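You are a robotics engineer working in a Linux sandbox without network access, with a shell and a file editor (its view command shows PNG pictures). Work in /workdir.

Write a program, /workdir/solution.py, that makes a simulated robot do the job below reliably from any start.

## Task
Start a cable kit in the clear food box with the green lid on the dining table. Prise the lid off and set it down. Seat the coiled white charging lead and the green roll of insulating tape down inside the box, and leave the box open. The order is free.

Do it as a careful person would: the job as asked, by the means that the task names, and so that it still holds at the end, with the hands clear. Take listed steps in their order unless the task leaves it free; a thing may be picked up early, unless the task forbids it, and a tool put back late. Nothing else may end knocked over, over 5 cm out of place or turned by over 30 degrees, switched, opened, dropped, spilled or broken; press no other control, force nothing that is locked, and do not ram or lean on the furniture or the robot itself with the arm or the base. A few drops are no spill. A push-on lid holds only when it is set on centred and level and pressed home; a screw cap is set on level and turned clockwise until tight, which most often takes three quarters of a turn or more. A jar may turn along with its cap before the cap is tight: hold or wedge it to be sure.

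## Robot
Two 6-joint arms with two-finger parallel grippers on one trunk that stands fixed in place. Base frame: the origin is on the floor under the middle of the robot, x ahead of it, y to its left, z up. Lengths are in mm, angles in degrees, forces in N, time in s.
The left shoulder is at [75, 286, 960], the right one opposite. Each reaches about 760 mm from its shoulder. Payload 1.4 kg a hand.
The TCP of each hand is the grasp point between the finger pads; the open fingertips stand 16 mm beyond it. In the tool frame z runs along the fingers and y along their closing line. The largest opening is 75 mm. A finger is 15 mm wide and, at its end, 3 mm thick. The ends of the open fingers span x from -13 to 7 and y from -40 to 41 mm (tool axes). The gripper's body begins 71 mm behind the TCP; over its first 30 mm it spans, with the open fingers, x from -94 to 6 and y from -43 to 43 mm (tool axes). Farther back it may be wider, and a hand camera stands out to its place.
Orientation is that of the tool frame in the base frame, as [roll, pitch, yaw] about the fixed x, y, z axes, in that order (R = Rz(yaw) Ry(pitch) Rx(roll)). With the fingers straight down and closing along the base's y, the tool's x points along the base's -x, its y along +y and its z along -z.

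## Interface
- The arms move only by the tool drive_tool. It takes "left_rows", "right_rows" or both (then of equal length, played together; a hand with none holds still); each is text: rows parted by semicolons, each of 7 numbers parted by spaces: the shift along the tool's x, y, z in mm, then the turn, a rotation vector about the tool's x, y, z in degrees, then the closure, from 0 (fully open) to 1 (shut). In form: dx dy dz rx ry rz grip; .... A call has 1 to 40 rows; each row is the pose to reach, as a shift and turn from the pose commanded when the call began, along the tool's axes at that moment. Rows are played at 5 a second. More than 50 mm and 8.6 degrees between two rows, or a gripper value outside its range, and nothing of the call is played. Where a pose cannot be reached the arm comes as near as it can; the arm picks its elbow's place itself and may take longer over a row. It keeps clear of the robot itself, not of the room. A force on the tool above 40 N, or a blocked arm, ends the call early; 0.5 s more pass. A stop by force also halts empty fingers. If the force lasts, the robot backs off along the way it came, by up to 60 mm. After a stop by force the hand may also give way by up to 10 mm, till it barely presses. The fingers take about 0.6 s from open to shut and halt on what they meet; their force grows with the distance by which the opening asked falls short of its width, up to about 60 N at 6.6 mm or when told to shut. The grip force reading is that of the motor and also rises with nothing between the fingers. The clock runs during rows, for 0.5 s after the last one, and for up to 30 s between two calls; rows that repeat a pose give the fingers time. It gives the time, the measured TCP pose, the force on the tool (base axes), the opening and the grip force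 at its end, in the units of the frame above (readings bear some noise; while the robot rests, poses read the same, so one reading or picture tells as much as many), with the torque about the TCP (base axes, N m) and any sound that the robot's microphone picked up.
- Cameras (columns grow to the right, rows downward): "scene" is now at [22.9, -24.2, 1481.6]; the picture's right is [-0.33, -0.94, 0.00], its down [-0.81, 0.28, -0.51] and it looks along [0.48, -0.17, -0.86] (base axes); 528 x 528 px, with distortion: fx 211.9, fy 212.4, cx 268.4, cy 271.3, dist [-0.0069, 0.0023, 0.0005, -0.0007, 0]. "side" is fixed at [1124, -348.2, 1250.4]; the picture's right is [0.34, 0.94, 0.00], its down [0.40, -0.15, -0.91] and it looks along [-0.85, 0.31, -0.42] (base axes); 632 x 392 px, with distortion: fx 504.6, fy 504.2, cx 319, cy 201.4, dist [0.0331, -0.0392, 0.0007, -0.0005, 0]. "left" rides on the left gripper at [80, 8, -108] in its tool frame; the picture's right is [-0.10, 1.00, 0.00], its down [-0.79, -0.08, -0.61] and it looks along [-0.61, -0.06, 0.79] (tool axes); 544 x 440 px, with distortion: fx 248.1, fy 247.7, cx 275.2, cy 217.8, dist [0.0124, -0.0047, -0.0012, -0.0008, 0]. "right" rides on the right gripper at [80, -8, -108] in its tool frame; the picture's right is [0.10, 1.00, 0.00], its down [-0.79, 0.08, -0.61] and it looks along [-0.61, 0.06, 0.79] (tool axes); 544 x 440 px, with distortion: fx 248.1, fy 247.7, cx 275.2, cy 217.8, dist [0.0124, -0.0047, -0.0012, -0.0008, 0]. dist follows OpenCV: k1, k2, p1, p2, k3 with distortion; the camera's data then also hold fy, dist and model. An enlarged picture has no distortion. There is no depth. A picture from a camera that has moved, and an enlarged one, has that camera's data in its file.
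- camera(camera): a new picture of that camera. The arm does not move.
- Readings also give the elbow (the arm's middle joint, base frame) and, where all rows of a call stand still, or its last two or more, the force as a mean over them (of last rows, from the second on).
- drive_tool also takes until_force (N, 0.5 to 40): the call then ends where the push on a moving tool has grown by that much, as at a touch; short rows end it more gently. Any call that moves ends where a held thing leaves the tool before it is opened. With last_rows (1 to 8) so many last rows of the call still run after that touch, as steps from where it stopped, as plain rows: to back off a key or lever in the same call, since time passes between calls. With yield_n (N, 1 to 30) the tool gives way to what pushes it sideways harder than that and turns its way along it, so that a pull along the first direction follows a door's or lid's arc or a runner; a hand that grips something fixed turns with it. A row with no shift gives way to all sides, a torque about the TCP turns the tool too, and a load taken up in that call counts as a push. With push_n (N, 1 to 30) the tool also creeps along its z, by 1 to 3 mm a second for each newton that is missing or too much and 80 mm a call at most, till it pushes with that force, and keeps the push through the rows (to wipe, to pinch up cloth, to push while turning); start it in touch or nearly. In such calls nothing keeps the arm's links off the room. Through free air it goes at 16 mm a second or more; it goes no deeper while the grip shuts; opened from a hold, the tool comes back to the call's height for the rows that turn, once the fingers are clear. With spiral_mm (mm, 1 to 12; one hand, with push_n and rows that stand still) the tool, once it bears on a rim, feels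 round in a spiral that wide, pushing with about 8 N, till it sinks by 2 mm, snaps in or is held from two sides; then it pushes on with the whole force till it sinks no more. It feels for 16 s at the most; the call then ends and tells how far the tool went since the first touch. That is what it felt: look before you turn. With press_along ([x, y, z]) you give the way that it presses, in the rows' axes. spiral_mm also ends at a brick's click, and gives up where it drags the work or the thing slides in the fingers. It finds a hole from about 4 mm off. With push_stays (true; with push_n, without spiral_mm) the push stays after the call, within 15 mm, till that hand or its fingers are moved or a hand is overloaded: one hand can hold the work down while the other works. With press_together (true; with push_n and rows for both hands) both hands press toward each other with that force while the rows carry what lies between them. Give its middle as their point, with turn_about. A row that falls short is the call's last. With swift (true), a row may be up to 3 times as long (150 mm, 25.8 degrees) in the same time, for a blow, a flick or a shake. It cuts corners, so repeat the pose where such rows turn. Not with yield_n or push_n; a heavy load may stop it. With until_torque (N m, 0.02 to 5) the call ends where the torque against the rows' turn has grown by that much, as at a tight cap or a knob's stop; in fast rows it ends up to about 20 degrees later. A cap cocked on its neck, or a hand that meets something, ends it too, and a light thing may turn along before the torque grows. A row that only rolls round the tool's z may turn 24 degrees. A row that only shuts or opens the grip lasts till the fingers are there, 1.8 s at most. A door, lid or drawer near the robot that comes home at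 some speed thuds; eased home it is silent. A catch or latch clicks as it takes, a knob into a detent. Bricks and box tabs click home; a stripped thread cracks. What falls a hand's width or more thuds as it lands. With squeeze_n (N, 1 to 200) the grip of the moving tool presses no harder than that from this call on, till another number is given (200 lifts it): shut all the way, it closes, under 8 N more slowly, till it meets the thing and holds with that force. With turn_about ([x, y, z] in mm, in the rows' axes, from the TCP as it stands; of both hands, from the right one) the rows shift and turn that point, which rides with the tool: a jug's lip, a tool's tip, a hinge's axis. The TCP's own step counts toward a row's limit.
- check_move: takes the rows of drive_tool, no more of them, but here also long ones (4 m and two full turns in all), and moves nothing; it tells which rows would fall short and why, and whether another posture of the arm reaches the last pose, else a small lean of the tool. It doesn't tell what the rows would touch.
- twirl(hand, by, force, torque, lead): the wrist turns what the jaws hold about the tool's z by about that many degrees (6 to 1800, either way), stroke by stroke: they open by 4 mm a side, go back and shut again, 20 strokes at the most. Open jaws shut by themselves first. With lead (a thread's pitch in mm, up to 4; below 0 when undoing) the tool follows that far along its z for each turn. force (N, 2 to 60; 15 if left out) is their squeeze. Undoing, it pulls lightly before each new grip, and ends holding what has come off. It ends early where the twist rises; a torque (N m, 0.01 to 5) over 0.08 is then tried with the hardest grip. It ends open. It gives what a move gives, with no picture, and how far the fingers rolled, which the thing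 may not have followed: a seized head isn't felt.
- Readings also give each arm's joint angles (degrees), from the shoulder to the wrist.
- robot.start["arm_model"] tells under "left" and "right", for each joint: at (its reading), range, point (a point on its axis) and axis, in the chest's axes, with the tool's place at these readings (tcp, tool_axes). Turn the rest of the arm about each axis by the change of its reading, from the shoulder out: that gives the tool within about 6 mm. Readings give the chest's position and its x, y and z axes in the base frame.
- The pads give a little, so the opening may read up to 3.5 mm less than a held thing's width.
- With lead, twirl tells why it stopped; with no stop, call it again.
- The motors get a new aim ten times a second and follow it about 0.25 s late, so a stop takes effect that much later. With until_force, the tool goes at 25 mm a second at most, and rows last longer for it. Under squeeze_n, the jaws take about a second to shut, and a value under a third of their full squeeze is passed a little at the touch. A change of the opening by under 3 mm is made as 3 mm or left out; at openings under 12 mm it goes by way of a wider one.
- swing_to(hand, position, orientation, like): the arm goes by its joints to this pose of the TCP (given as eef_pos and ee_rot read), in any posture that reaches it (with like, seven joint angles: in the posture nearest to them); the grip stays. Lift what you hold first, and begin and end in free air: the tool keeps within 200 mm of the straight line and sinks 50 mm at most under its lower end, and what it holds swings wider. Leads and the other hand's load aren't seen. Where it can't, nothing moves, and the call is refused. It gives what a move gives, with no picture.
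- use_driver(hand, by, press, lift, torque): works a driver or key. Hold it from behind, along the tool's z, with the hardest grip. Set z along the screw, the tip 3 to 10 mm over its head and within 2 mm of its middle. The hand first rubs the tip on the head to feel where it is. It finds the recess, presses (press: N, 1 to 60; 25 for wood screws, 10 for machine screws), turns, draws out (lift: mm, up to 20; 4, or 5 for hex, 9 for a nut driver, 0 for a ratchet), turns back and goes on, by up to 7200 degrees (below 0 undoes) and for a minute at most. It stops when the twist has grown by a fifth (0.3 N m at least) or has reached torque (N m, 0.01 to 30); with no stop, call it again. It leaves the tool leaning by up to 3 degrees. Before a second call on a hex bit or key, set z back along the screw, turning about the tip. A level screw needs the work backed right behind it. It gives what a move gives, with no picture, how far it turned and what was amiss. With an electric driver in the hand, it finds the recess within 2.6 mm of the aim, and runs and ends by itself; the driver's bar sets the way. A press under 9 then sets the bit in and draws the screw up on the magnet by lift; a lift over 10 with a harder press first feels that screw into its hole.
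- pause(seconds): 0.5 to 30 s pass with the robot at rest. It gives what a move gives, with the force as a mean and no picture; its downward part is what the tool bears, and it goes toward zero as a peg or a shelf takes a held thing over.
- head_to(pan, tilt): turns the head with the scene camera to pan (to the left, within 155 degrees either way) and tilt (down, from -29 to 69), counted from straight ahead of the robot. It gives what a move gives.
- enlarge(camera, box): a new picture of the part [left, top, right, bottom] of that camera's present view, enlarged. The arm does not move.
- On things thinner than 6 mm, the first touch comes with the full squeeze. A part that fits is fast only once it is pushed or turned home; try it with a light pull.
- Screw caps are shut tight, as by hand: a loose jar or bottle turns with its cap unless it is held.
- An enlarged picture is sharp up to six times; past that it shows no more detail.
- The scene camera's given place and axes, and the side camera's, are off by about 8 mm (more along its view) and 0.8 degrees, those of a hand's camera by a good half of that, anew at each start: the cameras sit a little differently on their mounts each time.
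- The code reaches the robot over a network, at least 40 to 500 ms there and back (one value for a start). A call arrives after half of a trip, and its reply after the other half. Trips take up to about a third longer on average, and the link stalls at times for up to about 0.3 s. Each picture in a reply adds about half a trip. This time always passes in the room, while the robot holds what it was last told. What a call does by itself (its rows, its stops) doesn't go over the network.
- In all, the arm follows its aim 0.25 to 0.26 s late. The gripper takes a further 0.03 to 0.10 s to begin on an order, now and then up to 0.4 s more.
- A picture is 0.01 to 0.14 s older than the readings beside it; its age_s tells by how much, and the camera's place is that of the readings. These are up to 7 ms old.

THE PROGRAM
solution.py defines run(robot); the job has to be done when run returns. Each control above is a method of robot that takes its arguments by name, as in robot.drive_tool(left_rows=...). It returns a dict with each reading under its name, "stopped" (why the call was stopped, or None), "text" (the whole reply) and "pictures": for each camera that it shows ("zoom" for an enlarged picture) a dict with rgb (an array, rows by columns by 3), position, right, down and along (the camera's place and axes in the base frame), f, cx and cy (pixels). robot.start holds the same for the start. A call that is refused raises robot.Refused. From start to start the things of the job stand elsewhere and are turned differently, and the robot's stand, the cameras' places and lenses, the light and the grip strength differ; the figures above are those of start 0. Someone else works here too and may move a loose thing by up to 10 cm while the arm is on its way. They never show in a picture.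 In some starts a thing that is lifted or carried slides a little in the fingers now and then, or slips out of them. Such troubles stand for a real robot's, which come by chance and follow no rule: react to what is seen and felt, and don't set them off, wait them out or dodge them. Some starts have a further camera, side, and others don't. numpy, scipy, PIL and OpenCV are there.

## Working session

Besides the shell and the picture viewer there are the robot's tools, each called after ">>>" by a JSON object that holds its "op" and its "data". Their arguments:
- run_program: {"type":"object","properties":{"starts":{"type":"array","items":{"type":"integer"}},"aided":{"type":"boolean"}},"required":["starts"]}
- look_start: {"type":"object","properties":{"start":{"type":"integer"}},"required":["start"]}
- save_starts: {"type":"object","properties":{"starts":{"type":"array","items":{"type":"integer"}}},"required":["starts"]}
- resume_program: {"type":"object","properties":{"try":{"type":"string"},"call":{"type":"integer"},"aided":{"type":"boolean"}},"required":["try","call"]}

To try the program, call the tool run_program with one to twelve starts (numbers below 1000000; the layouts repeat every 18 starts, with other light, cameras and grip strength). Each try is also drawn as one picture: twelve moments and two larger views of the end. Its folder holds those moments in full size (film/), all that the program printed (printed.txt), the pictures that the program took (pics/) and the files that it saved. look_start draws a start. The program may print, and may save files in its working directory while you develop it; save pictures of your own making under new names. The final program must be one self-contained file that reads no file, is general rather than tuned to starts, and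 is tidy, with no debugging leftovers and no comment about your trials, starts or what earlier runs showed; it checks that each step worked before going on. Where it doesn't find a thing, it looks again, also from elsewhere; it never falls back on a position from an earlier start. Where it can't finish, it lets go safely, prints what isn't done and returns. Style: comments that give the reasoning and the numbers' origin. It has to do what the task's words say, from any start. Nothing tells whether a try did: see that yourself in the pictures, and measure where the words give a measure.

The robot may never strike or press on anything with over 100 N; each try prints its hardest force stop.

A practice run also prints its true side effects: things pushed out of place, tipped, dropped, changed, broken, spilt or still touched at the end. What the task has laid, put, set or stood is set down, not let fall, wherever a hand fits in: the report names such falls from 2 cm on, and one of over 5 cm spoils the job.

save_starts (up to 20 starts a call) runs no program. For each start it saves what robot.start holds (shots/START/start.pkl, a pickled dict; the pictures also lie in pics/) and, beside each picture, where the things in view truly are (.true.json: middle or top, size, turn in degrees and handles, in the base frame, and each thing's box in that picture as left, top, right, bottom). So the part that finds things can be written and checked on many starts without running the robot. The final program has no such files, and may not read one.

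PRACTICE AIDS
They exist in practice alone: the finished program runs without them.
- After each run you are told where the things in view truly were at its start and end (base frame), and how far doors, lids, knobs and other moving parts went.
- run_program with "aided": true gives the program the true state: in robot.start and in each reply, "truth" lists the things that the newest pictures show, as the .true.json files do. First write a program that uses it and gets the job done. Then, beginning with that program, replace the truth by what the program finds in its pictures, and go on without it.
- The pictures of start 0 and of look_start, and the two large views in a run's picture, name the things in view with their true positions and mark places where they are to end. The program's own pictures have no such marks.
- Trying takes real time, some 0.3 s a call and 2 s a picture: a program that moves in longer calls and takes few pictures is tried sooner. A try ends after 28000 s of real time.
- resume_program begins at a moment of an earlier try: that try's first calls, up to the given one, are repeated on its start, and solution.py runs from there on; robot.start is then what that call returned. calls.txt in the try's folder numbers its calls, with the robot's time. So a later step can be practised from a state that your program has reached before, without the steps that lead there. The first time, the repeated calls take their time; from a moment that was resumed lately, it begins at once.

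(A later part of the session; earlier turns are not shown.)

```bash
cd /workdir/src; cat 45_room.py 48_scene.py 50_prise.py 55_lid.py
```

```text
# ---------------------------------------------------------------- room for the hands

def finger_points(gap):
    """Points on the fingers in tool axes. From a tip of 14 by 3 mm, a finger grows wider toward -x
    and thicker; the sizes are from pictures of the hands."""
    points = []
    for z in np.arange(16, -63, -6.0):
        edge = np.interp(-z, [-16, 15, 40, 48], [-7, -34, -62, -90])
        thick = np.interp(-z, [-16, 14, 64], [3, 7, 22])
        points += [(x, y * side, z) for x in np.linspace(edge, 7, 6)
                   for y in (gap / 2, gap / 2 + thick) for side in (1, -1)]
    return np.array(points)


def palm_points(arm):
    """Points on the rest of a hand in tool axes: the fingers' rail, the wrist and the camera."""
    rail = list(itertools.product(np.linspace(-94, 6, 8), np.linspace(-43, 43, 7), (-71, -86, -101)))
    wrist = [ring(33, 33, z, count=12) + [-44, 0, 0] for z in (-115, -140, -170, -200)]
    camera = np.array(list(itertools.product((-14, 0, 14), repeat=3))) + [80, 8 * arm.sign, -118]
    return np.concatenate([rail, *wrist, camera])


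def hand_points(arm, gap):
    return np.r_[finger_points(gap), palm_points(arm)]


def room_for(points, things):
    """How near points come to any of the things, which are given as {kind: pose}."""
    return min([kind.room(pose, points) for kind, pose in things.items()], default=np.inf)


def room_inside(box, points):
    """How near each set of points comes to the wall of the open box, on their way straight down."""
    local = within(box, points)
    out, depth = BOX.outside(local), -local[..., 2]
    # The wall is 2 mm thick and leans inward by 6 mm on its way down. A part of the hand may also
    # stay above the rim, or go down well outside.
    return np.max([-out - 2 - 0.09 * depth, -depth, out - 20], 0).min(-1)


# ---------------------------------------------------------------- what lies where

FLOOR = 4.0  # the box's floor over the table
ITEMS = COIL, TAPE  # in the order of packing: the wide grip on the lead needs the box empty


class Scene:
    """The poses of box, lid and items, as the head last saw them."""

    def __init__(self, body, lid):
        self.body = body
        self.poses = {LID_KIND: lid}
        self.covered, self.sealed = True, True
        # Colour does not tell the table from the wooden floor, so nothing is put nearer to the
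        # robot than the box has shown the table to reach.
        self.nearest = placed(lid, LID)[:, 0].min() - 20
        self.whole = self.clutter = None

    def survey(self):
        stand_back(self.body)
        self.whole = self.body.look()
        self.see_lid()
        if not self.covered:
            self.poses[BOX] = self.search(BOX)
        for kind in ITEMS:
            self.poses[kind] = self.search(kind)
        self.clutter = self.find_clutter()

    def see_lid(self):
        table = self.body.table
        seen = find_lid(self.body, self.whole, (table + SHUT_HEIGHT, table + LID_THICK))
        if seen is None:
            raise Trouble("the green lid is nowhere to be seen")
        lid = self.poses[LID_KIND] = seen[0]
        self.covered = lid[0][2] > table + 40
        if self.covered:
            self.poses[BOX] = lying(*lid[0][:2], table + BOX.height, yaw_of(lid))

    def views_for(self, kind):
        """Views that may show a thing, each with a place and how far around that to search: where
        it last was, then whatever is like it on the table, and at last the table from the sides."""
        body, top = self.body, self.body.table + kind.height
        if kind in self.poses:
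            place = np.r_[self.poses[kind][0][:2], top]
            yield body.look_closely(self.whole, place, 120 + 1.5 * kind.a), place, 120
        for _, (place, _) in spot(self.whole, kind, WORK_MIDDLE + top * UP, 480):
            yield body.look_closely(self.whole, place, 30 + 1.5 * kind.a), place, 30
        for (ahead, aside), arm in itertools.product(((0, 20), (80, 160), (-60, 160)), body.arms):
            place = np.r_[self.poses[BOX][0][:2] + [ahead, aside * arm.sign], top]
            body.go({arm: viewing(arm, place, -50 * arm.sign, 60, 320)}, 40)
            view = body.look(arm)
            stand_back(body, [arm])
            yield view, place, 200

    def search(self, kind):
        for view, place, reach in self.views_for(kind):
            for pose, share in locate(view, kind, place, reach):
                # Other things on the table match half an outline at best. So does an item behind the
                # box's wall, and a weak match counts there and where the thing is expected.
                expected = kind in self.poses and length(pose[0] - self.poses[kind][0]) < 60
                if (share > 0.6 or expected or self.in_box(pose)) and (kind is not TAPE or shows_green(view, pose)):
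                    if kind in ITEMS and self.in_box(pose):
                        return next(locate(view, kind, pose[0] + FLOOR * UP, 10), [pose])[0]
                    return pose
        raise Trouble(f"the {kind.name} is nowhere to be seen")

    def in_box(self, pose):
        return not self.covered and BOX.outside(within(self.poses[BOX], pose[0])) < -15

    def holds(self, kind):
        return kind in self.poses and self.in_box(self.poses[kind])

    def others(self, *kinds):
        return {kind: pose for kind, pose in self.poses.items() if kind not in kinds}

    def confirm_box(self):
        """Looks past the arms at the open box, just before a hand goes into it."""
        box = self.poses[BOX]
        view = self.body.look_closely(self.whole, box[0] - 35 * UP, 170)
        seen, share = fit_edges(view, BOX, box, [4, 4, 0.5, 0.3, 0.3, 4])
        if share < 0.4 or length(seen[0] - box[0]) > 5:
            raise Trouble("the box is not where it was seen")

    def box_stays(self):
        """Whether the box has kept its place since the survey: the foot of its near wall is then
        still paler than the wood in front. Where sunlight hides that difference, it is taken to."""
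        wall = placed(self.poses[BOX], ring(83, 60, 22 - BOX.height, SQUARENESS))
        wall = wall[np.argsort(wall[:, 0])[:14]]
        contrasts = []
        for view in (self.whole, self.body.look()):
            columns, rows = view.pixels([wall, wall - [25, 0, 22]]).round().astype(int).transpose(2, 0, 1)
            on_wall, on_wood = paleness(view.rgb)[rows, columns]
            contrasts.append(np.median(on_wall - on_wood))
        return contrasts[0] < 0.05 or contrasts[1] > contrasts[0] / 2

    def find_clutter(self):
        """The places on the table that show neither wood nor a known thing, ready for queries."""
        view, middle = self.whole, WORK_MIDDLE + self.body.table * UP
        r, g, b = view.rgb.astype(np.float32).transpose(2, 0, 1)
        usual = np.median(view.plan(r, middle, 200, 10)[0])
        # The wood runs from tan to reddish, and is burnt out where the sun falls on it.
        free = ((r > 0.6 * usual) & (g > 0.5 * r) & (g < 1.03 * r) & ((b < 0.85 * r) | (r > 235))).astype(np.uint8)
        for kind, pose in self.poses.items():  # with their shadows
            outline = cv2.convexHull(view.pixels(placed(pose, kind.shape)).round().astype(np.int32))
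            cv2.polylines(cv2.fillConvexPoly(free, outline, 1), [outline], True, 1, 7)
        free, points, shown = view.plan(cv2.medianBlur(free, 3), middle, 520, 5)
        return KDTree(points[((free == 0) | ~shown) & (points[..., 0] > self.nearest)][:, :2])

    def bare(self, points):
        """Whether points lie over bare table. The margin allows for wooden rims, which do not show."""
        return points[:, 0].min() > self.nearest and self.clutter.query(points[:, :2])[0].min() > 42


# ---------------------------------------------------------------- prising the lid

# The box is too light to stay down when its lid is lifted, and too wide for a hand. So one hand,
# the spreader, sets its lower fingertip on the wall and its upper one under the lid's skirt, and
# opens. The other hand backs the lid from the far side, which gives the lower tip its friction.
# They work near a corner: there the clamp strains the seal too, and the skirt lifts more easily.
SKIRT = 5.0  # how far the lid stands out over the wall
SPREAD_GAP = 10.0  # the opening at which the spreader comes in
TIP_CORNER = np.array([7.0, 0.0, 16.0])  # the fingertips' corner on the camera's side
# The spreader's heading into the wall and its pitch. The lower tip grips only while the fingers
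# meet the wall at about 45 degrees; the flatter slant has the hand's rail just clear of the table.
SLANTS = (51, 19), (56, 25)
LEAD = 7.5  # the lower tip is nearer by this angle, a little over the wall's taper, so it alone bears
PLACE = -0.46  # the upper tip's place in half lengths of the side: there the corner's bend begins
BACKING_POINT = np.array([-20.0, 0.0, 1.0])  # on the fingers' slanted edges
BACKING_PITCH = 42.0  # sets these edges upright
# The clamp's force and the spreader's opening, step by step. An arm blocks from about 28 N on.
PRISING = [(4, 10), (8, 10)] + [(force, gap) for force in (12, 15, 19, 24) for gap in (10, 10, 17, 24)]


def facing(lid):
    """The lid's frame, turned by quarters till its x points ahead, and its half sizes along x and y."""
    quarters = round(yaw_of(lid) / 90)
    return (lid[0], lid[1] @ turn(UP * -90 * quarters)), *((LID_B, LID_A) if quarters % 2 else (LID_A, LID_B))


def edge_frame(lid, sign, place):
    """The frame on the left (+1) or right edge of the lid's top, with its x along the edge."""
    frame, a, b = facing(lid)
    y, y_before = b * (1 - abs(np.array([place, place - 0.1])) ** SQUARENESS) ** (1 / SQUARENESS)
    return chain(frame, lying(place * a, sign * y, 0, heading_of([0.1 * a, sign * (y - y_before)])))


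def spreader_axes(sign, heading, pitch):
    """Tool axes at the left (+1) or right wall, rolled so that the lower tip leads."""
    z = aim(-heading * sign, pitch)[:, 2]
    inward = np.array([0, -sign, 0.0])
    across = inward - z * (z @ inward)
    along_wall = unit(np.cross(z, across))
    along_wall *= -np.sign(along_wall[2])
    lean = np.arcsin(np.sin(np.radians(LEAD)) / length(across))
    down = along_wall * np.cos(lean) + unit(across) * np.sin(lean)
    return np.c_[np.cross(down * sign, z), down * sign, z]


def spreader_pose(arm, lid, slant, out=0, up=0):
    """The pose that has the upper fingertip at the wall, 2 mm under the skirt."""
    axes = spreader_axes(arm.sign, *slant)
    tip = np.array([0, arm.sign * (out - SKIRT), up - LID_THICK - 2])
    return chain(edge_frame(lid, arm.sign, PLACE),
                 (tip - axes @ (TIP_CORNER - [0, arm.sign * (SPREAD_GAP / 2 + 3), 0]), axes))


def backer_pose(arm, lid, out=0, up=0):
    """The pose that has both open fingers on the lid's edge, the outer one facing the spreader."""
    frame, a, b = facing(lid)
    axes = aim(-90 * arm.sign, BACKING_PITCH)
    edge = np.array([33 - 0.6 * a, arm.sign * (b + out), up - 3])
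    return chain(frame, (edge - axes @ BACKING_POINT, axes))


def lid_from_hand(body, arm, lid):
    """The lid's pose as one hand sees it nearby, which takes out what calibration leaves over."""
    fit = fit_lid(body.look(arm), lid, [4] * 3 + [1.5] * 3, arm.pose[0])
    if fit is None or length(fit[0][0] - lid[0]) > 20:
        raise Trouble("the lid is not where it was seen")
    return fit[0]


def spreading_ways(body, lid):
    """The hands, places and slants that are in reach, each with the points that the hand sweeps."""
    ways = {}
    for arm, slant in itertools.product(body.arms, SLANTS):
        poses = [spreader_pose(arm, lid, slant, out) for out in (0, 12, 25)]
        backer = body.other(arm)
        if arm.reaches(poses[0]) and backer.reaches(backer_pose(backer, lid)):
            ways[arm, slant] = np.concatenate([placed(pose, hand_points(arm, 26)) for pose in poses])
    return ways


def prise(body, lid, spreader, slant):
    """One go at the lid. True if the seal was heard to pop."""
    backer = body.other(spreader)
    seen = lid

    def stand(out, up=0):
        return {spreader: spreader_pose(spreader, seen, slant, out, up),
                backer: backer_pose(backer, lid, out, up)}

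    spreader.gap_command, backer.gap_command = SPREAD_GAP, 66
    body.go(stand(50, 70), 40)
    for out, up in ((25, 25), (12, 0)):
        seen = lid_from_hand(body, spreader, seen)
        body.go(stand(out, up), 15, exact=True)
    seen = lid_from_hand(body, spreader, seen)
    body.go(stand(2), 5, exact=True)
    touch, trim = stand(-1), {spreader: 0, backer: 0}
    inward = facing(lid)[0][1][:, 1] * -spreader.sign
    lower_tip = TIP_CORNER + [0, spreader.sign * (SPREAD_GAP / 2 + 3), 0]

    def clamp(push):
        # The spreader pushes square to the wall, which leans by 6 degrees. The backer bears higher
        # up, and leans down a little to keep the box from tipping.
        body.ease({spreader: spreader.pressing(touch[spreader], (inward + UP / 10) * push, lower_tip) + trim[spreader],
                   backer: backer.pressing(touch[backer], -(inward + UP / 5) * push, BACKING_POINT) + trim[backer]})

    body.sounds = ""
    try:
        for force, gap in PRISING:
            spreader.gap_command = gap
            clamp(force)
            if "pop" in body.sounds:
                break
            if gap == SPREAD_GAP:  # all but the give along the push is made up for
                for arm, (p, R) in touch.items():
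                    trim[arm] = trim[arm] + arm.angles((p + inward * ((arm.pose[0] - p) @ inward), R)) - arm.q
    finally:
        if "pop" in body.sounds:  # lets the lid down on the rim again
            spreader.gap_command = SPREAD_GAP
        body.ease({arm: arm.angles(pose) for arm, pose in stand(0, 2).items()}, rows=8)
        body.go(stand(20, 4), 6)
        body.go(stand(45, 50), 20)
    return "pop" in body.sounds


# ---------------------------------------------------------------- moving the lid

# The loose lid is pinched where it stands out over the wall, with the hand nearly level.
PINCH_GAP = 26.0
PINCH_PITCH = 5.0
LID_LIFT = 55.0  # the far edge hangs about 15 mm low, and has to pass the rim even if the arm sags
LAYING_PITCH = 15.0  # keeps the hand's rail off the table while the lid's far edge is on it


def pinch_pose(arm, lid, heading, out=0, up=0):
    """The pose with the lid's edge between the fingers. The lower tip goes 2 mm beyond the wall:
    the box yields, and so the finger is surely as far under the skirt as it can be."""
    frame, _, half = facing(lid)
    axes = aim(-heading * arm.sign, PINCH_PITCH, -90 * arm.sign)
    tip = np.array([-half * np.cos(np.radians(heading)), arm.sign * (half - SKIRT - 2 + out), up - LID_THICK / 2])
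    return chain(frame, (tip - axes @ [0, 0, 16], axes))


def laying_pose(arm, held, place, heading, table):
    """The pose that has the held lid's middle over a place and its far edge on the table."""
    axes = aim(heading, LAYING_PITCH, -90 * arm.sign)
    lid = chain((np.zeros(3), axes), held)
    return np.r_[place[:2] - lid[0][:2], table - placed(lid, LID)[:, 2].min()], axes


def laying_place(scene, arm, held):
    """The nearest bare place for the lid and the heading for the hand, with a cost; or None."""
    body, box, things = scene.body, scene.poses[BOX], scene.others(BOX, LID_KIND)
    places = []
    for ahead, aside, heading in itertools.product(range(-20, 241, 20), range(0, 381, 20), (80, 60, 40)):
        place = box[0] + [ahead, aside * arm.sign, 0]
        places.append((np.hypot(ahead, aside) + (80 - heading), place, -heading * arm.sign))
    hand = hand_points(arm, 36)
    for cost, place, heading in sorted(places, key=lambda place: place[0]):
        pose = laying_pose(arm, held, place, heading, body.table)
        outline = placed(chain(pose, held), LID[::3]) * [1, 1, 0] + UP * body.table
        flat = lying(*place[:2], 0, yaw_of(chain(pose, held)))
        if any(LID_KIND.outside(within(flat, thing[0])) < 0 for thing in things.values()):
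            continue
        back = pose[0] - 30 * level(heading) - 16 * UP, pose[1]
        if (room_for(outline, {BOX: box}) > 25 and room_for(outline, things) > 35
                and room_for(np.r_[placed(pose, hand), placed(back, hand)], {BOX: box, **things}) > 12
                and scene.bare(placed(flat, np.r_[LID_TOP, LID_TOP / 3]))
                and arm.reaches(pose) and arm.reaches(back)):
            return cost, place, heading
    return None


def held_lid(body, arm, expected):
    """The lid's pose in the hand, as its camera sees it; in doubt, the pose last seen."""
    if arm.gap < 3:
        raise Trouble("the lid is not in the hand")
    fit = fit_lid(body.look(arm), chain(arm.pose, expected), [4] * 3 + [6] * 3, arm.pose[0])
    return (within(arm.pose, fit[0][0]), arm.pose[1].T @ fit[0][1]) if fit else expected


def lay_lid(body, arm, held, place, heading):
    """Carries the lid level to a place and lays it down, its far edge first."""
    pose = laying_pose(arm, held, place, heading, body.table)
    axes = aim(heading, PINCH_PITCH, -90 * arm.sign)
    height = BOX.height + 3 * STICKING - placed(chain((np.zeros(3), axes), held), LID)[:, 2].min()
    if arm.pose[0][2] < body.table + height - STICKING:
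        body.rise(arm, height, 8)
    body.go({arm: (np.r_[pose[0][:2], body.table + height], axes)}, 15)
    body.go({arm: (pose[0] + 20 * UP, pose[1])}, 12)
    held = held_lid(body, arm, held)
    pose = laying_pose(arm, held, place, heading, body.table - 1)
    body.creep(arm, pose, 4)
    # The near edge sinks with the lower finger, till that is just over the table.
    spare = placed(pose, hand_points(arm, 36))[:, 2].min() - body.table - 4
    for gap in (18, 27, 36):
        arm.gap_command = gap
        body.creep(arm, (pose[0] - UP * spare * (gap - 9) / 27, pose[1]), 3)
    body.shift(arm, -25 * level(heading))


def pinching_way(scene):
    """The arm and heading for the pinch, the lid's pose in that hand, and where to lay the lid."""
    lid, things = scene.poses[LID_KIND], scene.others(BOX, LID_KIND)
    plans = []
    for arm in scene.body.arms:
        heading = next((h for h in (90, 86, 82, 78, 74) if all(
            arm.reaches(pinch_pose(arm, lid, h, *at)) for at in ((0, 0), (30, 0), (0, LID_LIFT)))), None)
        if heading:
            # The lid lines up with the pads.
            flat = pinch_pose(arm, lid, heading)[0], aim(-heading * arm.sign, 0, -90 * arm.sign)
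            held = within(flat, lid[0]), flat[1].T @ lid[1]
            laying = laying_place(scene, arm, held)
            room = room_for(placed(pinch_pose(arm, lid, heading, 15), hand_points(arm, PINCH_GAP)), things)
            if laying:
                cost = laying[0] + 10 * (90 - heading) - 10 * min(room, 15)
                plans.append((cost, arm, heading, held, laying[1:]))
    if not plans:
        raise Trouble("there is no room for the lid")
    return min(plans, key=lambda plan: plan[0])[1:]


def take_lid_off(scene):
    body, lid = scene.body, scene.poses[LID_KIND]
    arm, heading, held, laying = pinching_way(scene)
    arm.gap_command = PINCH_GAP
    body.go({arm: pinch_pose(arm, lid, heading, 50, 60)})
    for out, up, speed in ((30, 25, 15), (14, 0, 15), (0, 0, 4)):
        lid = lid_from_hand(body, arm, lid)
        body.go({arm: pinch_pose(arm, lid, heading, out, up)}, speed, exact=True)
    body.grip({arm: 0})
    pinch, lifted = arm.pose, pinch_pose(arm, lid, heading, 2, LID_LIFT)
    try:
        if arm.gap >= 3:
            body.go({arm: lifted}, 6)
        held = held_lid(body, arm, held)
        if not scene.box_stays():
            raise Stuck("the box comes along with the lid")
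        lay_lid(body, arm, held, *laying)
    except Trouble:
        if arm.gap >= 3 and arm.gap_command == 0:  # still in the hand: back to where it was
            body.rise(arm, SHUT_HEIGHT + LID_LIFT, 8)
            body.go({arm: lifted}, 8)
            body.creep(arm, pinch)
        body.grip({arm: max(arm.gap_command, PINCH_GAP)})
        body.shift(arm, -30 * level(heading_of(arm.pose[1][:, 2])))
        raise
```

```bash
cd /workdir/src; cat 60_items.py 70_run.py 90_debug.py
```

```text
# ---------------------------------------------------------------- moving the items

# The lead is gripped from outside across its narrow side. The tape is gripped by its wall, with one
# finger in the hole: that keeps the hand slim enough for the corner that the lead leaves free.
OPENING = {COIL: WIDEST, TAPE: 34.0}
HELD_WIDTH = {COIL: 66.0, TAPE: 15.0}
ASIDE = {COIL: 0.0, TAPE: 22.0}  # from the middle between the fingers to the item's middle
HEADINGS = range(-105, 106, 15)
PITCHES = 68, 60, 52, 44, 36  # the steeper, the more room in the box; the flatter, the more reach
CARRYING = BOX.height + 22  # how far an item is lifted
CLEAR = 7.0  # what calibration and friction leave over is about 4 mm

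# A way to set an item into the box. It passes the rim at `entry`, well clear of the walls, and lower
# down moves over to `place`, snug at a wall: if it meets the wall, the light box just gives way.
Seat = collections.namedtuple("Seat", "worth arm entry place heading pitch aside")


def grip_pose(kind, place, heading, pitch, aside, up=0):
    """The pose at an item with its top at a place, which has the fingertips 5 mm over the ground."""
    axes = aim(heading, pitch)
    return place + up * UP - axes @ [-4.5, aside, 25 - kind.height], axes


def awkwardness(arm, place, heading):
    """How far a heading lies from the arm's own, in degrees."""
    return abs(heading - heading_of(place - arm.points[0]))


def hand_fits(scene, arm, kind, pose, gap):
    """Whether a hand reaches a pose at an item and can come straight down to it."""
    points, box = placed(pose, hand_points(arm, gap)), scene.poses[BOX]
    if scene.in_box(pose):
        room = min(room_inside(box, points), room_for(points, scene.others(kind, BOX)))
    else:
        room = room_for(points, scene.others(kind))
    return room > CLEAR and arm.reaches(pose) and arm.reaches((pose[0] + 30 * UP, pose[1]))


def gripping_headings(coil):
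    """The headings at which the open fingers straddle the lead, the squarest first."""
    headings = [wrapped(yaw_of(coil) + half) + slant for slant in (0, 12, -12) for half in (0, 180)]
    return [heading for heading in headings if abs(heading) < 115]


def picking_heading(scene, arm, kind, pose, pitch, aside, toward):
    """The heading at which an item can be gripped and then turned to another heading, or None."""
    if kind is COIL:
        headings = gripping_headings(pose)
    else:
        headings = sorted(HEADINGS, key=lambda h: awkwardness(arm, pose[0], h) + abs(h - toward))
    return next((h for h in headings if abs(h - toward) < 160 and hand_fits(
        scene, arm, kind, grip_pose(kind, pose[0], h, pitch, aside), OPENING[kind])), None)


def seats(scene, kind, under=None):
    """The seats for an item on the box's floor, or else on the item `under`, the best first. A seat
    is worth as much as it leaves room, between the items and for passing the rim."""
    box = scene.poses[BOX]
    other, = set(ITEMS) - {kind}
    beside = {thing: pose for thing, pose in scene.others(kind, BOX).items() if not scene.holds(thing)}
    top = kind.height + FLOOR - BOX.height + (under.height if under else 0)
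    grid = placed(box, [(x, y, top) for x in range(-50, 51, 2) for y in range(-28, 29, 2)])
    corners = sorted(placed(box, list(itertools.product((-48, 48), (-24, 24), [top]))), key=lambda p: p[0])

    def gaps(places, own):
        if under:
            return 12 - np.linalg.norm((places - scene.poses[under][0])[:, :2], axis=1)
        if scene.holds(other):
            return other.room(scene.poses[other], places[:, None] + own)
        # The item still to come goes into a near corner, where the arms reach down most steeply.
        return np.max([np.linalg.norm(places[:, None] + own - corner, axis=2).min(1) - other.b
                       for corner in corners[:2]], 0)

    ways = []
    for heading in HEADINGS:
        own = placed(lying(0, 0, 0, heading), kind.shape[::3])
        places = grid[(room_inside(box, grid[:, None] + own) > 0) & (gaps(grid, own) > 2)]
        for pitch, aside in itertools.product(PITCHES if len(places) else (), {ASIDE[kind], -ASIDE[kind]}):
            hand = placed(grip_pose(kind, 0, heading, pitch, aside), hand_points(scene.body.left, HELD_WIDTH[kind] + 8))
            hand = hand[hand[:, 2] + top < 5]
            room = gaps(places, own)
            if scene.holds(other) and not under:
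                room = np.minimum(room, gaps(places, hand[hand[:, 2] < 12]))
            room[room_inside(box, places[:, None] + hand) < 0] = 0
            place = places[room.argmax()]
            if room.max() <= 2 or room_for(place + hand, beside) < CLEAR:
                continue
            inward = -np.sign(within(box, place)) * list(itertools.product(range(0, 21, 4), (0, 4, 8, 12), [0]))
            entries = place + inward @ box[1].T
            passing = np.minimum(room_inside(box, entries[:, None] + own * [1, 1, 0] - (top + 15) * UP),
                                 room_inside(box, entries[:, None] + hand) + 4).clip(max=11)
            best = np.argmax(passing - np.linalg.norm(inward, axis=1) / 10)
            worth = min(room.max(), 16) + passing[best] + pitch / 8
            ways += [Seat(worth - awkwardness(arm, place, heading) / 60, arm, entries[best], place, heading, pitch, aside)
                     for arm in scene.body.arms if arm.reaches(grip_pose(kind, place, heading, pitch, aside))]
    return sorted(ways, key=lambda seat: -seat.worth)


def packing_way(scene, kind, pose, ways, slack=8):
    """The best of the good seats that the item can be picked up for, with the heading and pitch of
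    that. Pitches 8 degrees apart still do: the item's high edge then settles by a centimetre."""
    tried = set()
    choices = [(seat.worth - 3 * flatter, seat, seat.pitch - 8 * flatter) for seat in ways for flatter in (0, 1)]
    for worth, seat, pitch in sorted(choices, key=lambda choice: -choice[0]):
        key = seat.arm, pitch, seat.aside, seat.heading > 0
        if worth > ways[0].worth - slack and key not in tried:
            tried.add(key)
            heading = picking_heading(scene, seat.arm, kind, pose, pitch, seat.aside, seat.heading)
            if heading is not None:
                return seat, heading, pitch
    return None


def close_in(scene, arm, kind, heading, pitch, aside):
    """Brings a hand to just over an item, by its own camera. Gives the item's pose."""
    body, pose = scene.body, scene.poses[kind]
    body.go({arm: grip_pose(kind, pose[0], heading, pitch, aside, CARRYING + 25)}, 40)
    for up in (70, kind.height + 12, kind.height + 6):
        body.creep(arm, grip_pose(kind, pose[0], heading, pitch, aside, up), 12)
        seen = next(locate(body.look(arm), kind, pose[0], 20, [yaw_of(pose)]), [None])[0]
        if seen is None or length(seen[0] - pose[0]) > 18:
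            raise Trouble(f"the {kind.name} is not where it was seen")
        pose = seen
    return pose


def has_hold(arm, kind):
    return abs(arm.gap - HELD_WIDTH[kind]) < 7


def held_item(body, arm, kind, expected):
    """An item's pose in the hand, in which it may have slid. Where its outline does not stand out
    from what is behind it, the pose last seen is kept."""
    if not has_hold(arm, kind):
        raise Trouble(f"the {kind.name} is not in the hand")
    pose, share = fit_edges(body.look(arm), kind, chain(arm.pose, expected), [3, 3, 3, 4, 4, 6])
    return (within(arm.pose, pose[0]), arm.pose[1].T @ pose[1]) if share > 0.65 else expected


def setting_pose(kind, held, axes, place, up):
    """The pose with these axes that has a held item that far over where its top is at a place."""
    points = placed(chain((np.zeros(3), axes), held), kind.shape)
    return place + up * UP - np.r_[points[:, :2].mean(0), points[:, 2].min() + kind.height], axes


def let_go(body, arm, gap):
    """Opens a hand that far and draws it straight up."""
    body.grip({arm: gap})
    body.shift(arm, 30 * UP)
    body.rise(arm, CARRYING + 35)


def lower_into_box(scene, kind, seat, held):
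    body, arm, axes = scene.body, seat.arm, aim(seat.heading, seat.pitch)
    ground = seat.place[2] - kind.height - body.table
    body.go({arm: setting_pose(kind, held, axes, seat.entry, CARRYING - ground)}, 20)
    held = held_item(body, arm, kind, held)
    scene.confirm_box()
    for place, height in ((seat.entry, BOX.height + 8), (seat.entry, 45), (seat.place, 36)):
        if body.creep(arm, setting_pose(kind, held, axes, place, height - ground), 8) > 14:
            raise Trouble(f"the {kind.name} does not pass the box's rim")
        if not has_hold(arm, kind):
            raise Trouble(f"the {kind.name} is not in the hand")
    # An item that comes to rest on the other one stays 2 cm short. It is then tried a little farther.
    for farther in (0, 7):
        place = seat.place + farther * level(heading_of(seat.place - scene.poses[BOX][0]))
        if farther:
            body.creep(arm, setting_pose(kind, held, axes, place, 36 - ground))
        if body.creep(arm, setting_pose(kind, held, axes, place, -2), 4) < 14:
            return
    raise NoSeat(f"the {kind.name} does not go down into its seat")


def pick(scene, arm, kind, heading, pitch, aside):
    """Shuts a hand on an item. Gives the item's pose in the room and in the hand."""
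    body = scene.body
    arm.gap_command = OPENING[kind]
    pose = close_in(scene, arm, kind, heading, pitch, aside)
    over, grip = (grip_pose(kind, pose[0], heading, pitch, aside, up) for up in (kind.height + 2, 0))
    body.creep(arm, over)
    if body.creep(arm, grip) > 7:
        raise Trouble(f"a finger came down on the {kind.name}")
    held = within(arm.pose, pose[0]), arm.pose[1].T @ pose[1]
    body.grip({arm: 0}, 40)  # firm for things this light, and gentle on the lead
    return pose, held


def pack(scene, kind, seat, heading, pitch):
    """Picks an item up at that heading and pitch, and sets it into the box."""
    body, arm = scene.body, seat.arm
    pose, held = pick(scene, arm, kind, heading, pitch, seat.aside)
    lifted, high = (grip_pose(kind, pose[0], heading, pitch, seat.aside, up) for up in (25, CARRYING))
    try:
        if has_hold(arm, kind):
            body.go({arm: lifted}, 8)
        held = held_item(body, arm, kind, held)
        body.go({arm: high}, 15)
        lower_into_box(scene, kind, seat, held)
        scene.poses[kind] = lying(*seat.place, seat.heading)
    except Trouble:
        if has_hold(arm, kind):  # back to where it lay, which is known to be free
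            body.rise(arm, CARRYING + kind.height)
            body.go({arm: high}, 20)
            for up in (20, -2):
                body.creep(arm, setting_pose(kind, held, high[1], pose[0], up), 8)
        raise
    finally:
        let_go(body, arm, HELD_WIDTH[kind] + 9)


def sliding_way(scene, kind, goal):
    """The arm, heading, pitch and opening with which an item can be drawn to a place, or None.
    Shut fingers catch in the tape's hole. The lead is gripped, or, where it lies too close to
    something for that, dragged by the pads' ends, which bear on it only if they stand steep."""
    pose, arms = scene.poses[kind], scene.body.arms
    ways = list(itertools.product(arms, HEADINGS, PITCHES if kind is TAPE else PITCHES[:2], [0]))
    if kind is COIL:
        ways += itertools.product(arms, gripping_headings(pose), PITCHES, [WIDEST])

    def cost(way):
        arm, heading, pitch, gap = way
        return awkwardness(arm, pose[0], heading) + abs(pitch - 64) + length(pose[0] - arm.points[0]) / 4 - gap

    for arm, heading, pitch, gap in sorted(ways, key=cost):
        if all(hand_fits(scene, arm, kind, grip_pose(kind, place, heading, pitch, 0), gap)
               for place in np.linspace(pose[0], goal, 4)):
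            return arm, heading, pitch, gap
    return None


def slide(scene, kind, goal, arm, heading, pitch, gap):
    """Draws an item over the table to a place."""
    body = scene.body
    arm.gap_command = gap
    if gap:
        start = pick(scene, arm, kind, heading, pitch, 0)[0][0]
    else:
        start = close_in(scene, arm, kind, heading, pitch, 0)[0]
        body.creep(arm, grip_pose(kind, start, heading, pitch, 0, kind.height - 13))
    shift = (goal - start) * [1, 1, 0]
    bearing, axes = arm.pose_at(arm.command)  # the command's lead keeps the fingers down
    try:
        body.go({arm: (bearing + shift, axes)}, 8)
        if gap:
            body.creep(arm, grip_pose(kind, start + shift, heading, pitch, 0, -2))
        scene.poses[kind] = goal, scene.poses[kind][1]
    finally:
        let_go(body, arm, gap)


def move_aside(scene, kind, suits):
    """Slides an item over the table to the nearest pose that suits."""
    start, axes = scene.poses[kind]
    others, outline = scene.others(kind), kind.shape[::4] @ axes.T
    least = min(room_for(start + outline, others) - 1, 12)
    for shift in sorted(itertools.product(range(-240, 241, 20), repeat=2), key=length)[1:]:
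        # It is drawn 15 mm farther than it has to, as it lags behind the fingers.
        enough, goal = (start + np.r_[shift, 0] * (1 + more / length(shift)) for more in (0, 15))
        if (room_for(goal + outline, others) > 20
                and all(room_for(place + outline, others) > least for place in np.linspace(start, goal, 12))
                and scene.bare(goal + outline) and suits((enough, axes)) and suits((goal, axes))):
            way = sliding_way(scene, kind, goal)
            if way:
                return slide(scene, kind, goal, *way)
    raise Trouble(f"there is no room to move the {kind.name}")


def work_on_item(scene, kind, tries):
    """The next step toward having an item in the box."""
    other, = set(ITEMS) - {kind}
    ways = seats(scene, kind)
    if scene.holds(other) and (not ways or tries[kind] >= 2):
        # The first item lies in the way. It is seated anew, and failing that the second goes on top.
        again = not tries["reseat"] and packing_way(scene, other, scene.poses[other], seats(scene, other))
        if again:
            tries["reseat"], tries[kind] = 1, 0
            return pack(scene, other, *again)
        ways = seats(scene, kind, other)
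    if not ways:
        raise Trouble(f"no hand reaches into the box with the {kind.name}")
    # A way that has failed more than once gives place to others.
    ways = sorted((seat._replace(worth=seat.worth - 4 * max(tries[kind, seat.arm, seat.heading] - 1, 0))
                   for seat in ways), key=lambda seat: -seat.worth)
    slack = 8 + 3 * tries[kind, "slide"]  # where sliding the item has not helped, a poorer seat will do
    plan = packing_way(scene, kind, scene.poses[kind], ways, slack)
    if not plan:
        tries[kind, "slide"] += 1
        return move_aside(scene, kind, lambda pose: packing_way(scene, kind, pose, ways, slack))
    tries[kind, plan[0].arm, plan[0].heading] += 1
    try:
        pack(scene, kind, *plan)
    except NoSeat:
        tries[kind] += 1
        raise


# ---------------------------------------------------------------- the job

MOST_STEPS = 24  # five steps do it if all goes well
MOST_REPEATS = 6  # of one and the same trouble


def work_on_seal(scene, tries):
    """Prises the lid, or first slides away what lies in the spreader's way."""
    body, lid = scene.body, scene.poses[LID_KIND]
    items = scene.others(BOX, LID_KIND)
    ways = spreading_ways(body, lid)
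    if not ways:
        raise Trouble("the box is out of reach")
    # A way that has failed gives place to the next, and the flatter slant is the surer one.
    way = min(ways, key=lambda way: 3 * tries[way] + SLANTS.index(way[1]) + 2 * (room_for(ways[way], items) < 10))
    for kind, pose in items.items():
        if kind.room(pose, ways[way]) < 10:
            return move_aside(scene, kind, lambda pose: kind.room(pose, ways[way]) > 15)
    tries[way] += 1
    popped = prise(body, lid, *way)
    # After every third silent go, a lift shows whether the seal has given all the same.
    scene.sealed = not popped and sum(tries[way] for way in ways) % 3 > 0
    if not popped:
        raise Trouble("the lid's seal has not given")


def work_on_lid(scene, tries):
    """Takes the lid off. The fingers may wedge a loose lid once; if it sticks twice, the seal holds."""
    try:
        take_lid_off(scene)
    except Stuck:
        tries["stuck"] += 1
        scene.sealed = tries["stuck"] % 2 == 0
        raise


def left_to_do(scene):
    jobs = ["take the lid off"] if scene is None or scene.covered else []
    return jobs + [f"seat the {kind.name}" for kind in ITEMS if scene is None or not scene.holds(kind)]


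def next_step(scene, tries):
    if not scene.covered:
        work_on_item(scene, next(kind for kind in ITEMS if not scene.holds(kind)), tries)
    elif scene.sealed:
        work_on_seal(scene, tries)
    else:
        work_on_lid(scene, tries)


def run(robot):
    body, scene = Body(robot), None
    tries, troubles = collections.Counter(), collections.Counter()
    for step in itertools.count():
        giving_up = step == MOST_STEPS or MOST_REPEATS in troubles.values()
        try:
            scene = scene or Scene(body, calibrate(body))
            # Every step ends with the hands empty. They draw back, and a new look checks the step.
            scene.survey()
            if not left_to_do(scene):
                print("The lid is off, and the lead and the tape lie in the open box.")
                return
            if not giving_up:
                next_step(scene, tries)
        except (Trouble, robot.Refused) as trouble:
            print(f"Trouble: {trouble}.")
            troubles[str(trouble)] += 1
        if giving_up:
            print("Not done:", ", ".join(left_to_do(scene)) or "the last check")
            return
# ---- debug layer
import pickle,sys,time
np.set_printoptions(precision=1,suppress=True,linewidth=170)
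class Dbg: last=None; truth=None; n=0; verbose=True; log=[]; body=None; snaps={}
def thing(n):
    t=[t for t in Dbg.truth if t['name']==n and 'centre' in t and t['centre'][0]<790]
    return t[0] if t else Dbg.known.get(n)
Dbg.known={}; Dbg.said={}
def tr():
    if not Dbg.truth: return ''
    o=[]
    for n,k in (('food box','box'),('lid','lid'),('coiled charging lead','coil'),('insulating tape','tape')):
        t=thing(n)
        if t:
            s=f"{k} {[int(round(v)) for v in t['centre']]} y{t['yaw']:.0f} t{t['tilt']}"
            if Dbg.said.get(k)!=s: o.append(s)
            Dbg.said[k]=s; Dbg.known[n]=t
    return ' | '.join(o)
_call=Body.call
def call(self,name,**a):
    r=_call(self,name,**a); Dbg.n+=1; Dbg.body=self; Dbg.last=r if 'left_eef_pos' in r else Dbg.last
    if r.get('truth'): Dbg.truth=r['truth']
    t=tr()
    if name=='drive_tool' and (Dbg.verbose or (t and Dbg.verbose is not None) or r.get('heard') or r['stopped']):
        s=' ; '.join(f"{arm.side[0]} {arm.pose[0]} F{np.array(r[arm.side+'_wrist_force']).round().astype(int)} g{arm.gap:.0f}" for arm in self.arms if arm.side+'_rows' in a)
        print(f'[{Dbg.n}]',s,r['stopped'] or '',r.get('heard') or '',t)
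    elif t and Dbg.verbose is not None: print(f'[{Dbg.n}]',name,t)
    if 'short' in r['text'] or 'reach' in r['text']: print('   TEXT',r['text'][:300])
    if Dbg.n-1 in Dbg.snaps or True:
        pass
    return r
Body.call=call
def state(b): return dict(q=[a.q.copy() for a in b.arms],table=b.table,head=b.head_error.copy(),arms=[(a.offset.copy(),a.mount.copy(),a.command.copy(),a.gap_command) for a in b.arms])
_play=Body.play
def play(self,*a,**k):
    r=_play(self,*a,**k); Dbg.snaps[Dbg.n]=state(self); return r
Body.play=play
_look=Body.look
def look(self,arm=None,box=None):
    v=_look(self,arm,box); v.n=Dbg.n; Dbg.snaps[Dbg.n]=state(self)
    Dbg.log.append(dict(n=Dbg.n,side=arm and arm.side,box=box,rgb=cv2.imencode('.png',v.rgb)[1],matrix=v.matrix,dist=v.distortion,pose=v.pose,hand=arm and arm.pose,gap=arm and arm.gap,
        truth={n:thing(n) for n in ('food box','lid','coiled charging lead','insulating tape')} if Dbg.truth else None,tag=sys._getframe(2 if sys._getframe(1).f_code.co_name=='look_closely' else 1).f_code.co_name,table=self.table))
    return v
Body.look=look
_fit=fit_lid
def fit_lid(view,guess,spread,pivot=None):
    f=_fit(view,guess,spread,pivot)
    if Dbg.verbose:
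        if f: print('   fit',getattr(view,'n',''),view.arm and view.arm.side[0],len(f[1]),f[0][0],'d',f[0][0]-guess[0],'rot',turn_of(f[0][1]),*(('tool',within(f[0],view.arm.pose[0]),'y',(f[0][1].T@view.arm.pose[1][:,1]*100).round()) if view.arm else ()))
        else: print('   fit',getattr(view,'n',''),'NONE')
    return f
_adjust=adjust
def adjust(body,lid,s):
    t=time.process_time(); r=_adjust(body,lid,s); print('adjust',len(s),r[0][0],round(yaw_of(r[0]),1),'worst %.2f'%r[1],body.left.offset,body.right.offset,body.head_error,body.left.mount,body.right.mount,'%.1fs'%(time.process_time()-t)); return r
def side(body,X,w=90):
    p=Dbg.start['pictures']['side']; d=np.array(X,float)-p['position']; z=d@p['along']; u,v=p['cx']+p['f']*(d@p['right'])/z,p['cy']+p['f']*(d@p['down'])/z
    h=w*392/632; u=np.clip(u,w,632-w); v=np.clip(v,h,392-h)
    body.call('enlarge',camera='side',box=[int(u-w),int(v-h),int(u+w),int(v+h)])
def begin(robot,resume=None):
    Dbg.truth=robot.start.get('truth'); Dbg.start=robot.start
    if resume:
        run,n=resume; st,snaps=pickle.load(open(f'/workdir/runs/{run}/state.pkl','rb')); Dbg.start=st
        class R: start={**st,**{k:v for k,v in robot.start.items() if k not in('arm_model','chest position','chest axes')}}
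        body=Body(R); body.robot=robot; s=snaps[max(k for k in snaps if k<=n)]; Dbg.n=n; Dbg.snaps={k:v for k,v in snaps.items() if k<=n}
        body.table=s['table']; body.head_error=s['head']
        for a,(o,m,c,g) in zip(body.arms,s['arms']): a.offset,a.mount,a.command,a.gap_command=o,m,c,g
    else: body=Body(robot)
    print(tr()); return body
def finish():
    st=dict(Dbg.start); st['pictures']={k:{a:b for a,b in p.items() if a!='rgb'} for k,p in st['pictures'].items()}
    pickle.dump((st,Dbg.snaps),open('state.pkl','wb')); pickle.dump(Dbg.log,open('views.pkl','wb'))
def true_pose(n,dz=0):
    t=thing(n); return lying(*(np.array(t['centre'],float)+[0,0,dz]),t['yaw']+90*('lead' in n))
def snap(body,arm):
    if 'side' in Dbg.start['pictures'] and Dbg.snaps_on: side(body,arm.pose[0]+arm.pose[1][:,2]*50,110)
Dbg.snap=staticmethod(snap); Dbg.snaps_on=True
def true_things():
    return {TAPE:true_pose('insulating tape',9.5),COIL:true_pose('coiled charging lead',11)}
def true_things_cal(body,shift):
    t=true_things(); return {TAPE:(t[TAPE][0]+shift,t[TAPE][1]),Kind('c',52,52,22):(t[COIL][0]+shift,t[COIL][1])}
def probe(body,S,lid):
    if not Dbg.probing: return
    f=(_fit(body.look(S),lid,[8]*3+[4]*3,S.pose[0]) or (lid,))[0]; d=np.array([0,S.sign*(S.gap/2+3),0])
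    u,l=within(f,placed(S.pose,TIP_CORNER-d)),within(f,placed(S.pose,TIP_CORNER+d)); z=f[1].T@S.pose[1]
    print(f"   g{S.gap:.1f} G{Dbg.last[S.side+'_grasp_force']} up {u[0]:.0f},{abs(u[1]):.1f},{u[2]:.1f} low {l[0]:.1f},{abs(l[1]):.1f},{l[2]:.1f} lead {np.degrees(np.arcsin(-z[1,1])):.1f} nz {abs(z[1,2]):.2f} p {np.degrees(np.arcsin(-z[2,2])):.0f} z{S.pose[0][2]:.0f}",np.array(Dbg.last[S.side+'_wrist_force']).round().astype(int),np.array(Dbg.last[body.other(S).side+'_wrist_force']).round().astype(int),f"y{thing('food box')['yaw']:.0f},{thing('lid')['yaw']:.0f} t{thing('food box')['tilt']},{thing('lid')['tilt']}" if Dbg.truth else '',body.sounds)
Dbg.probe=staticmethod(probe); Dbg.probing=True
```

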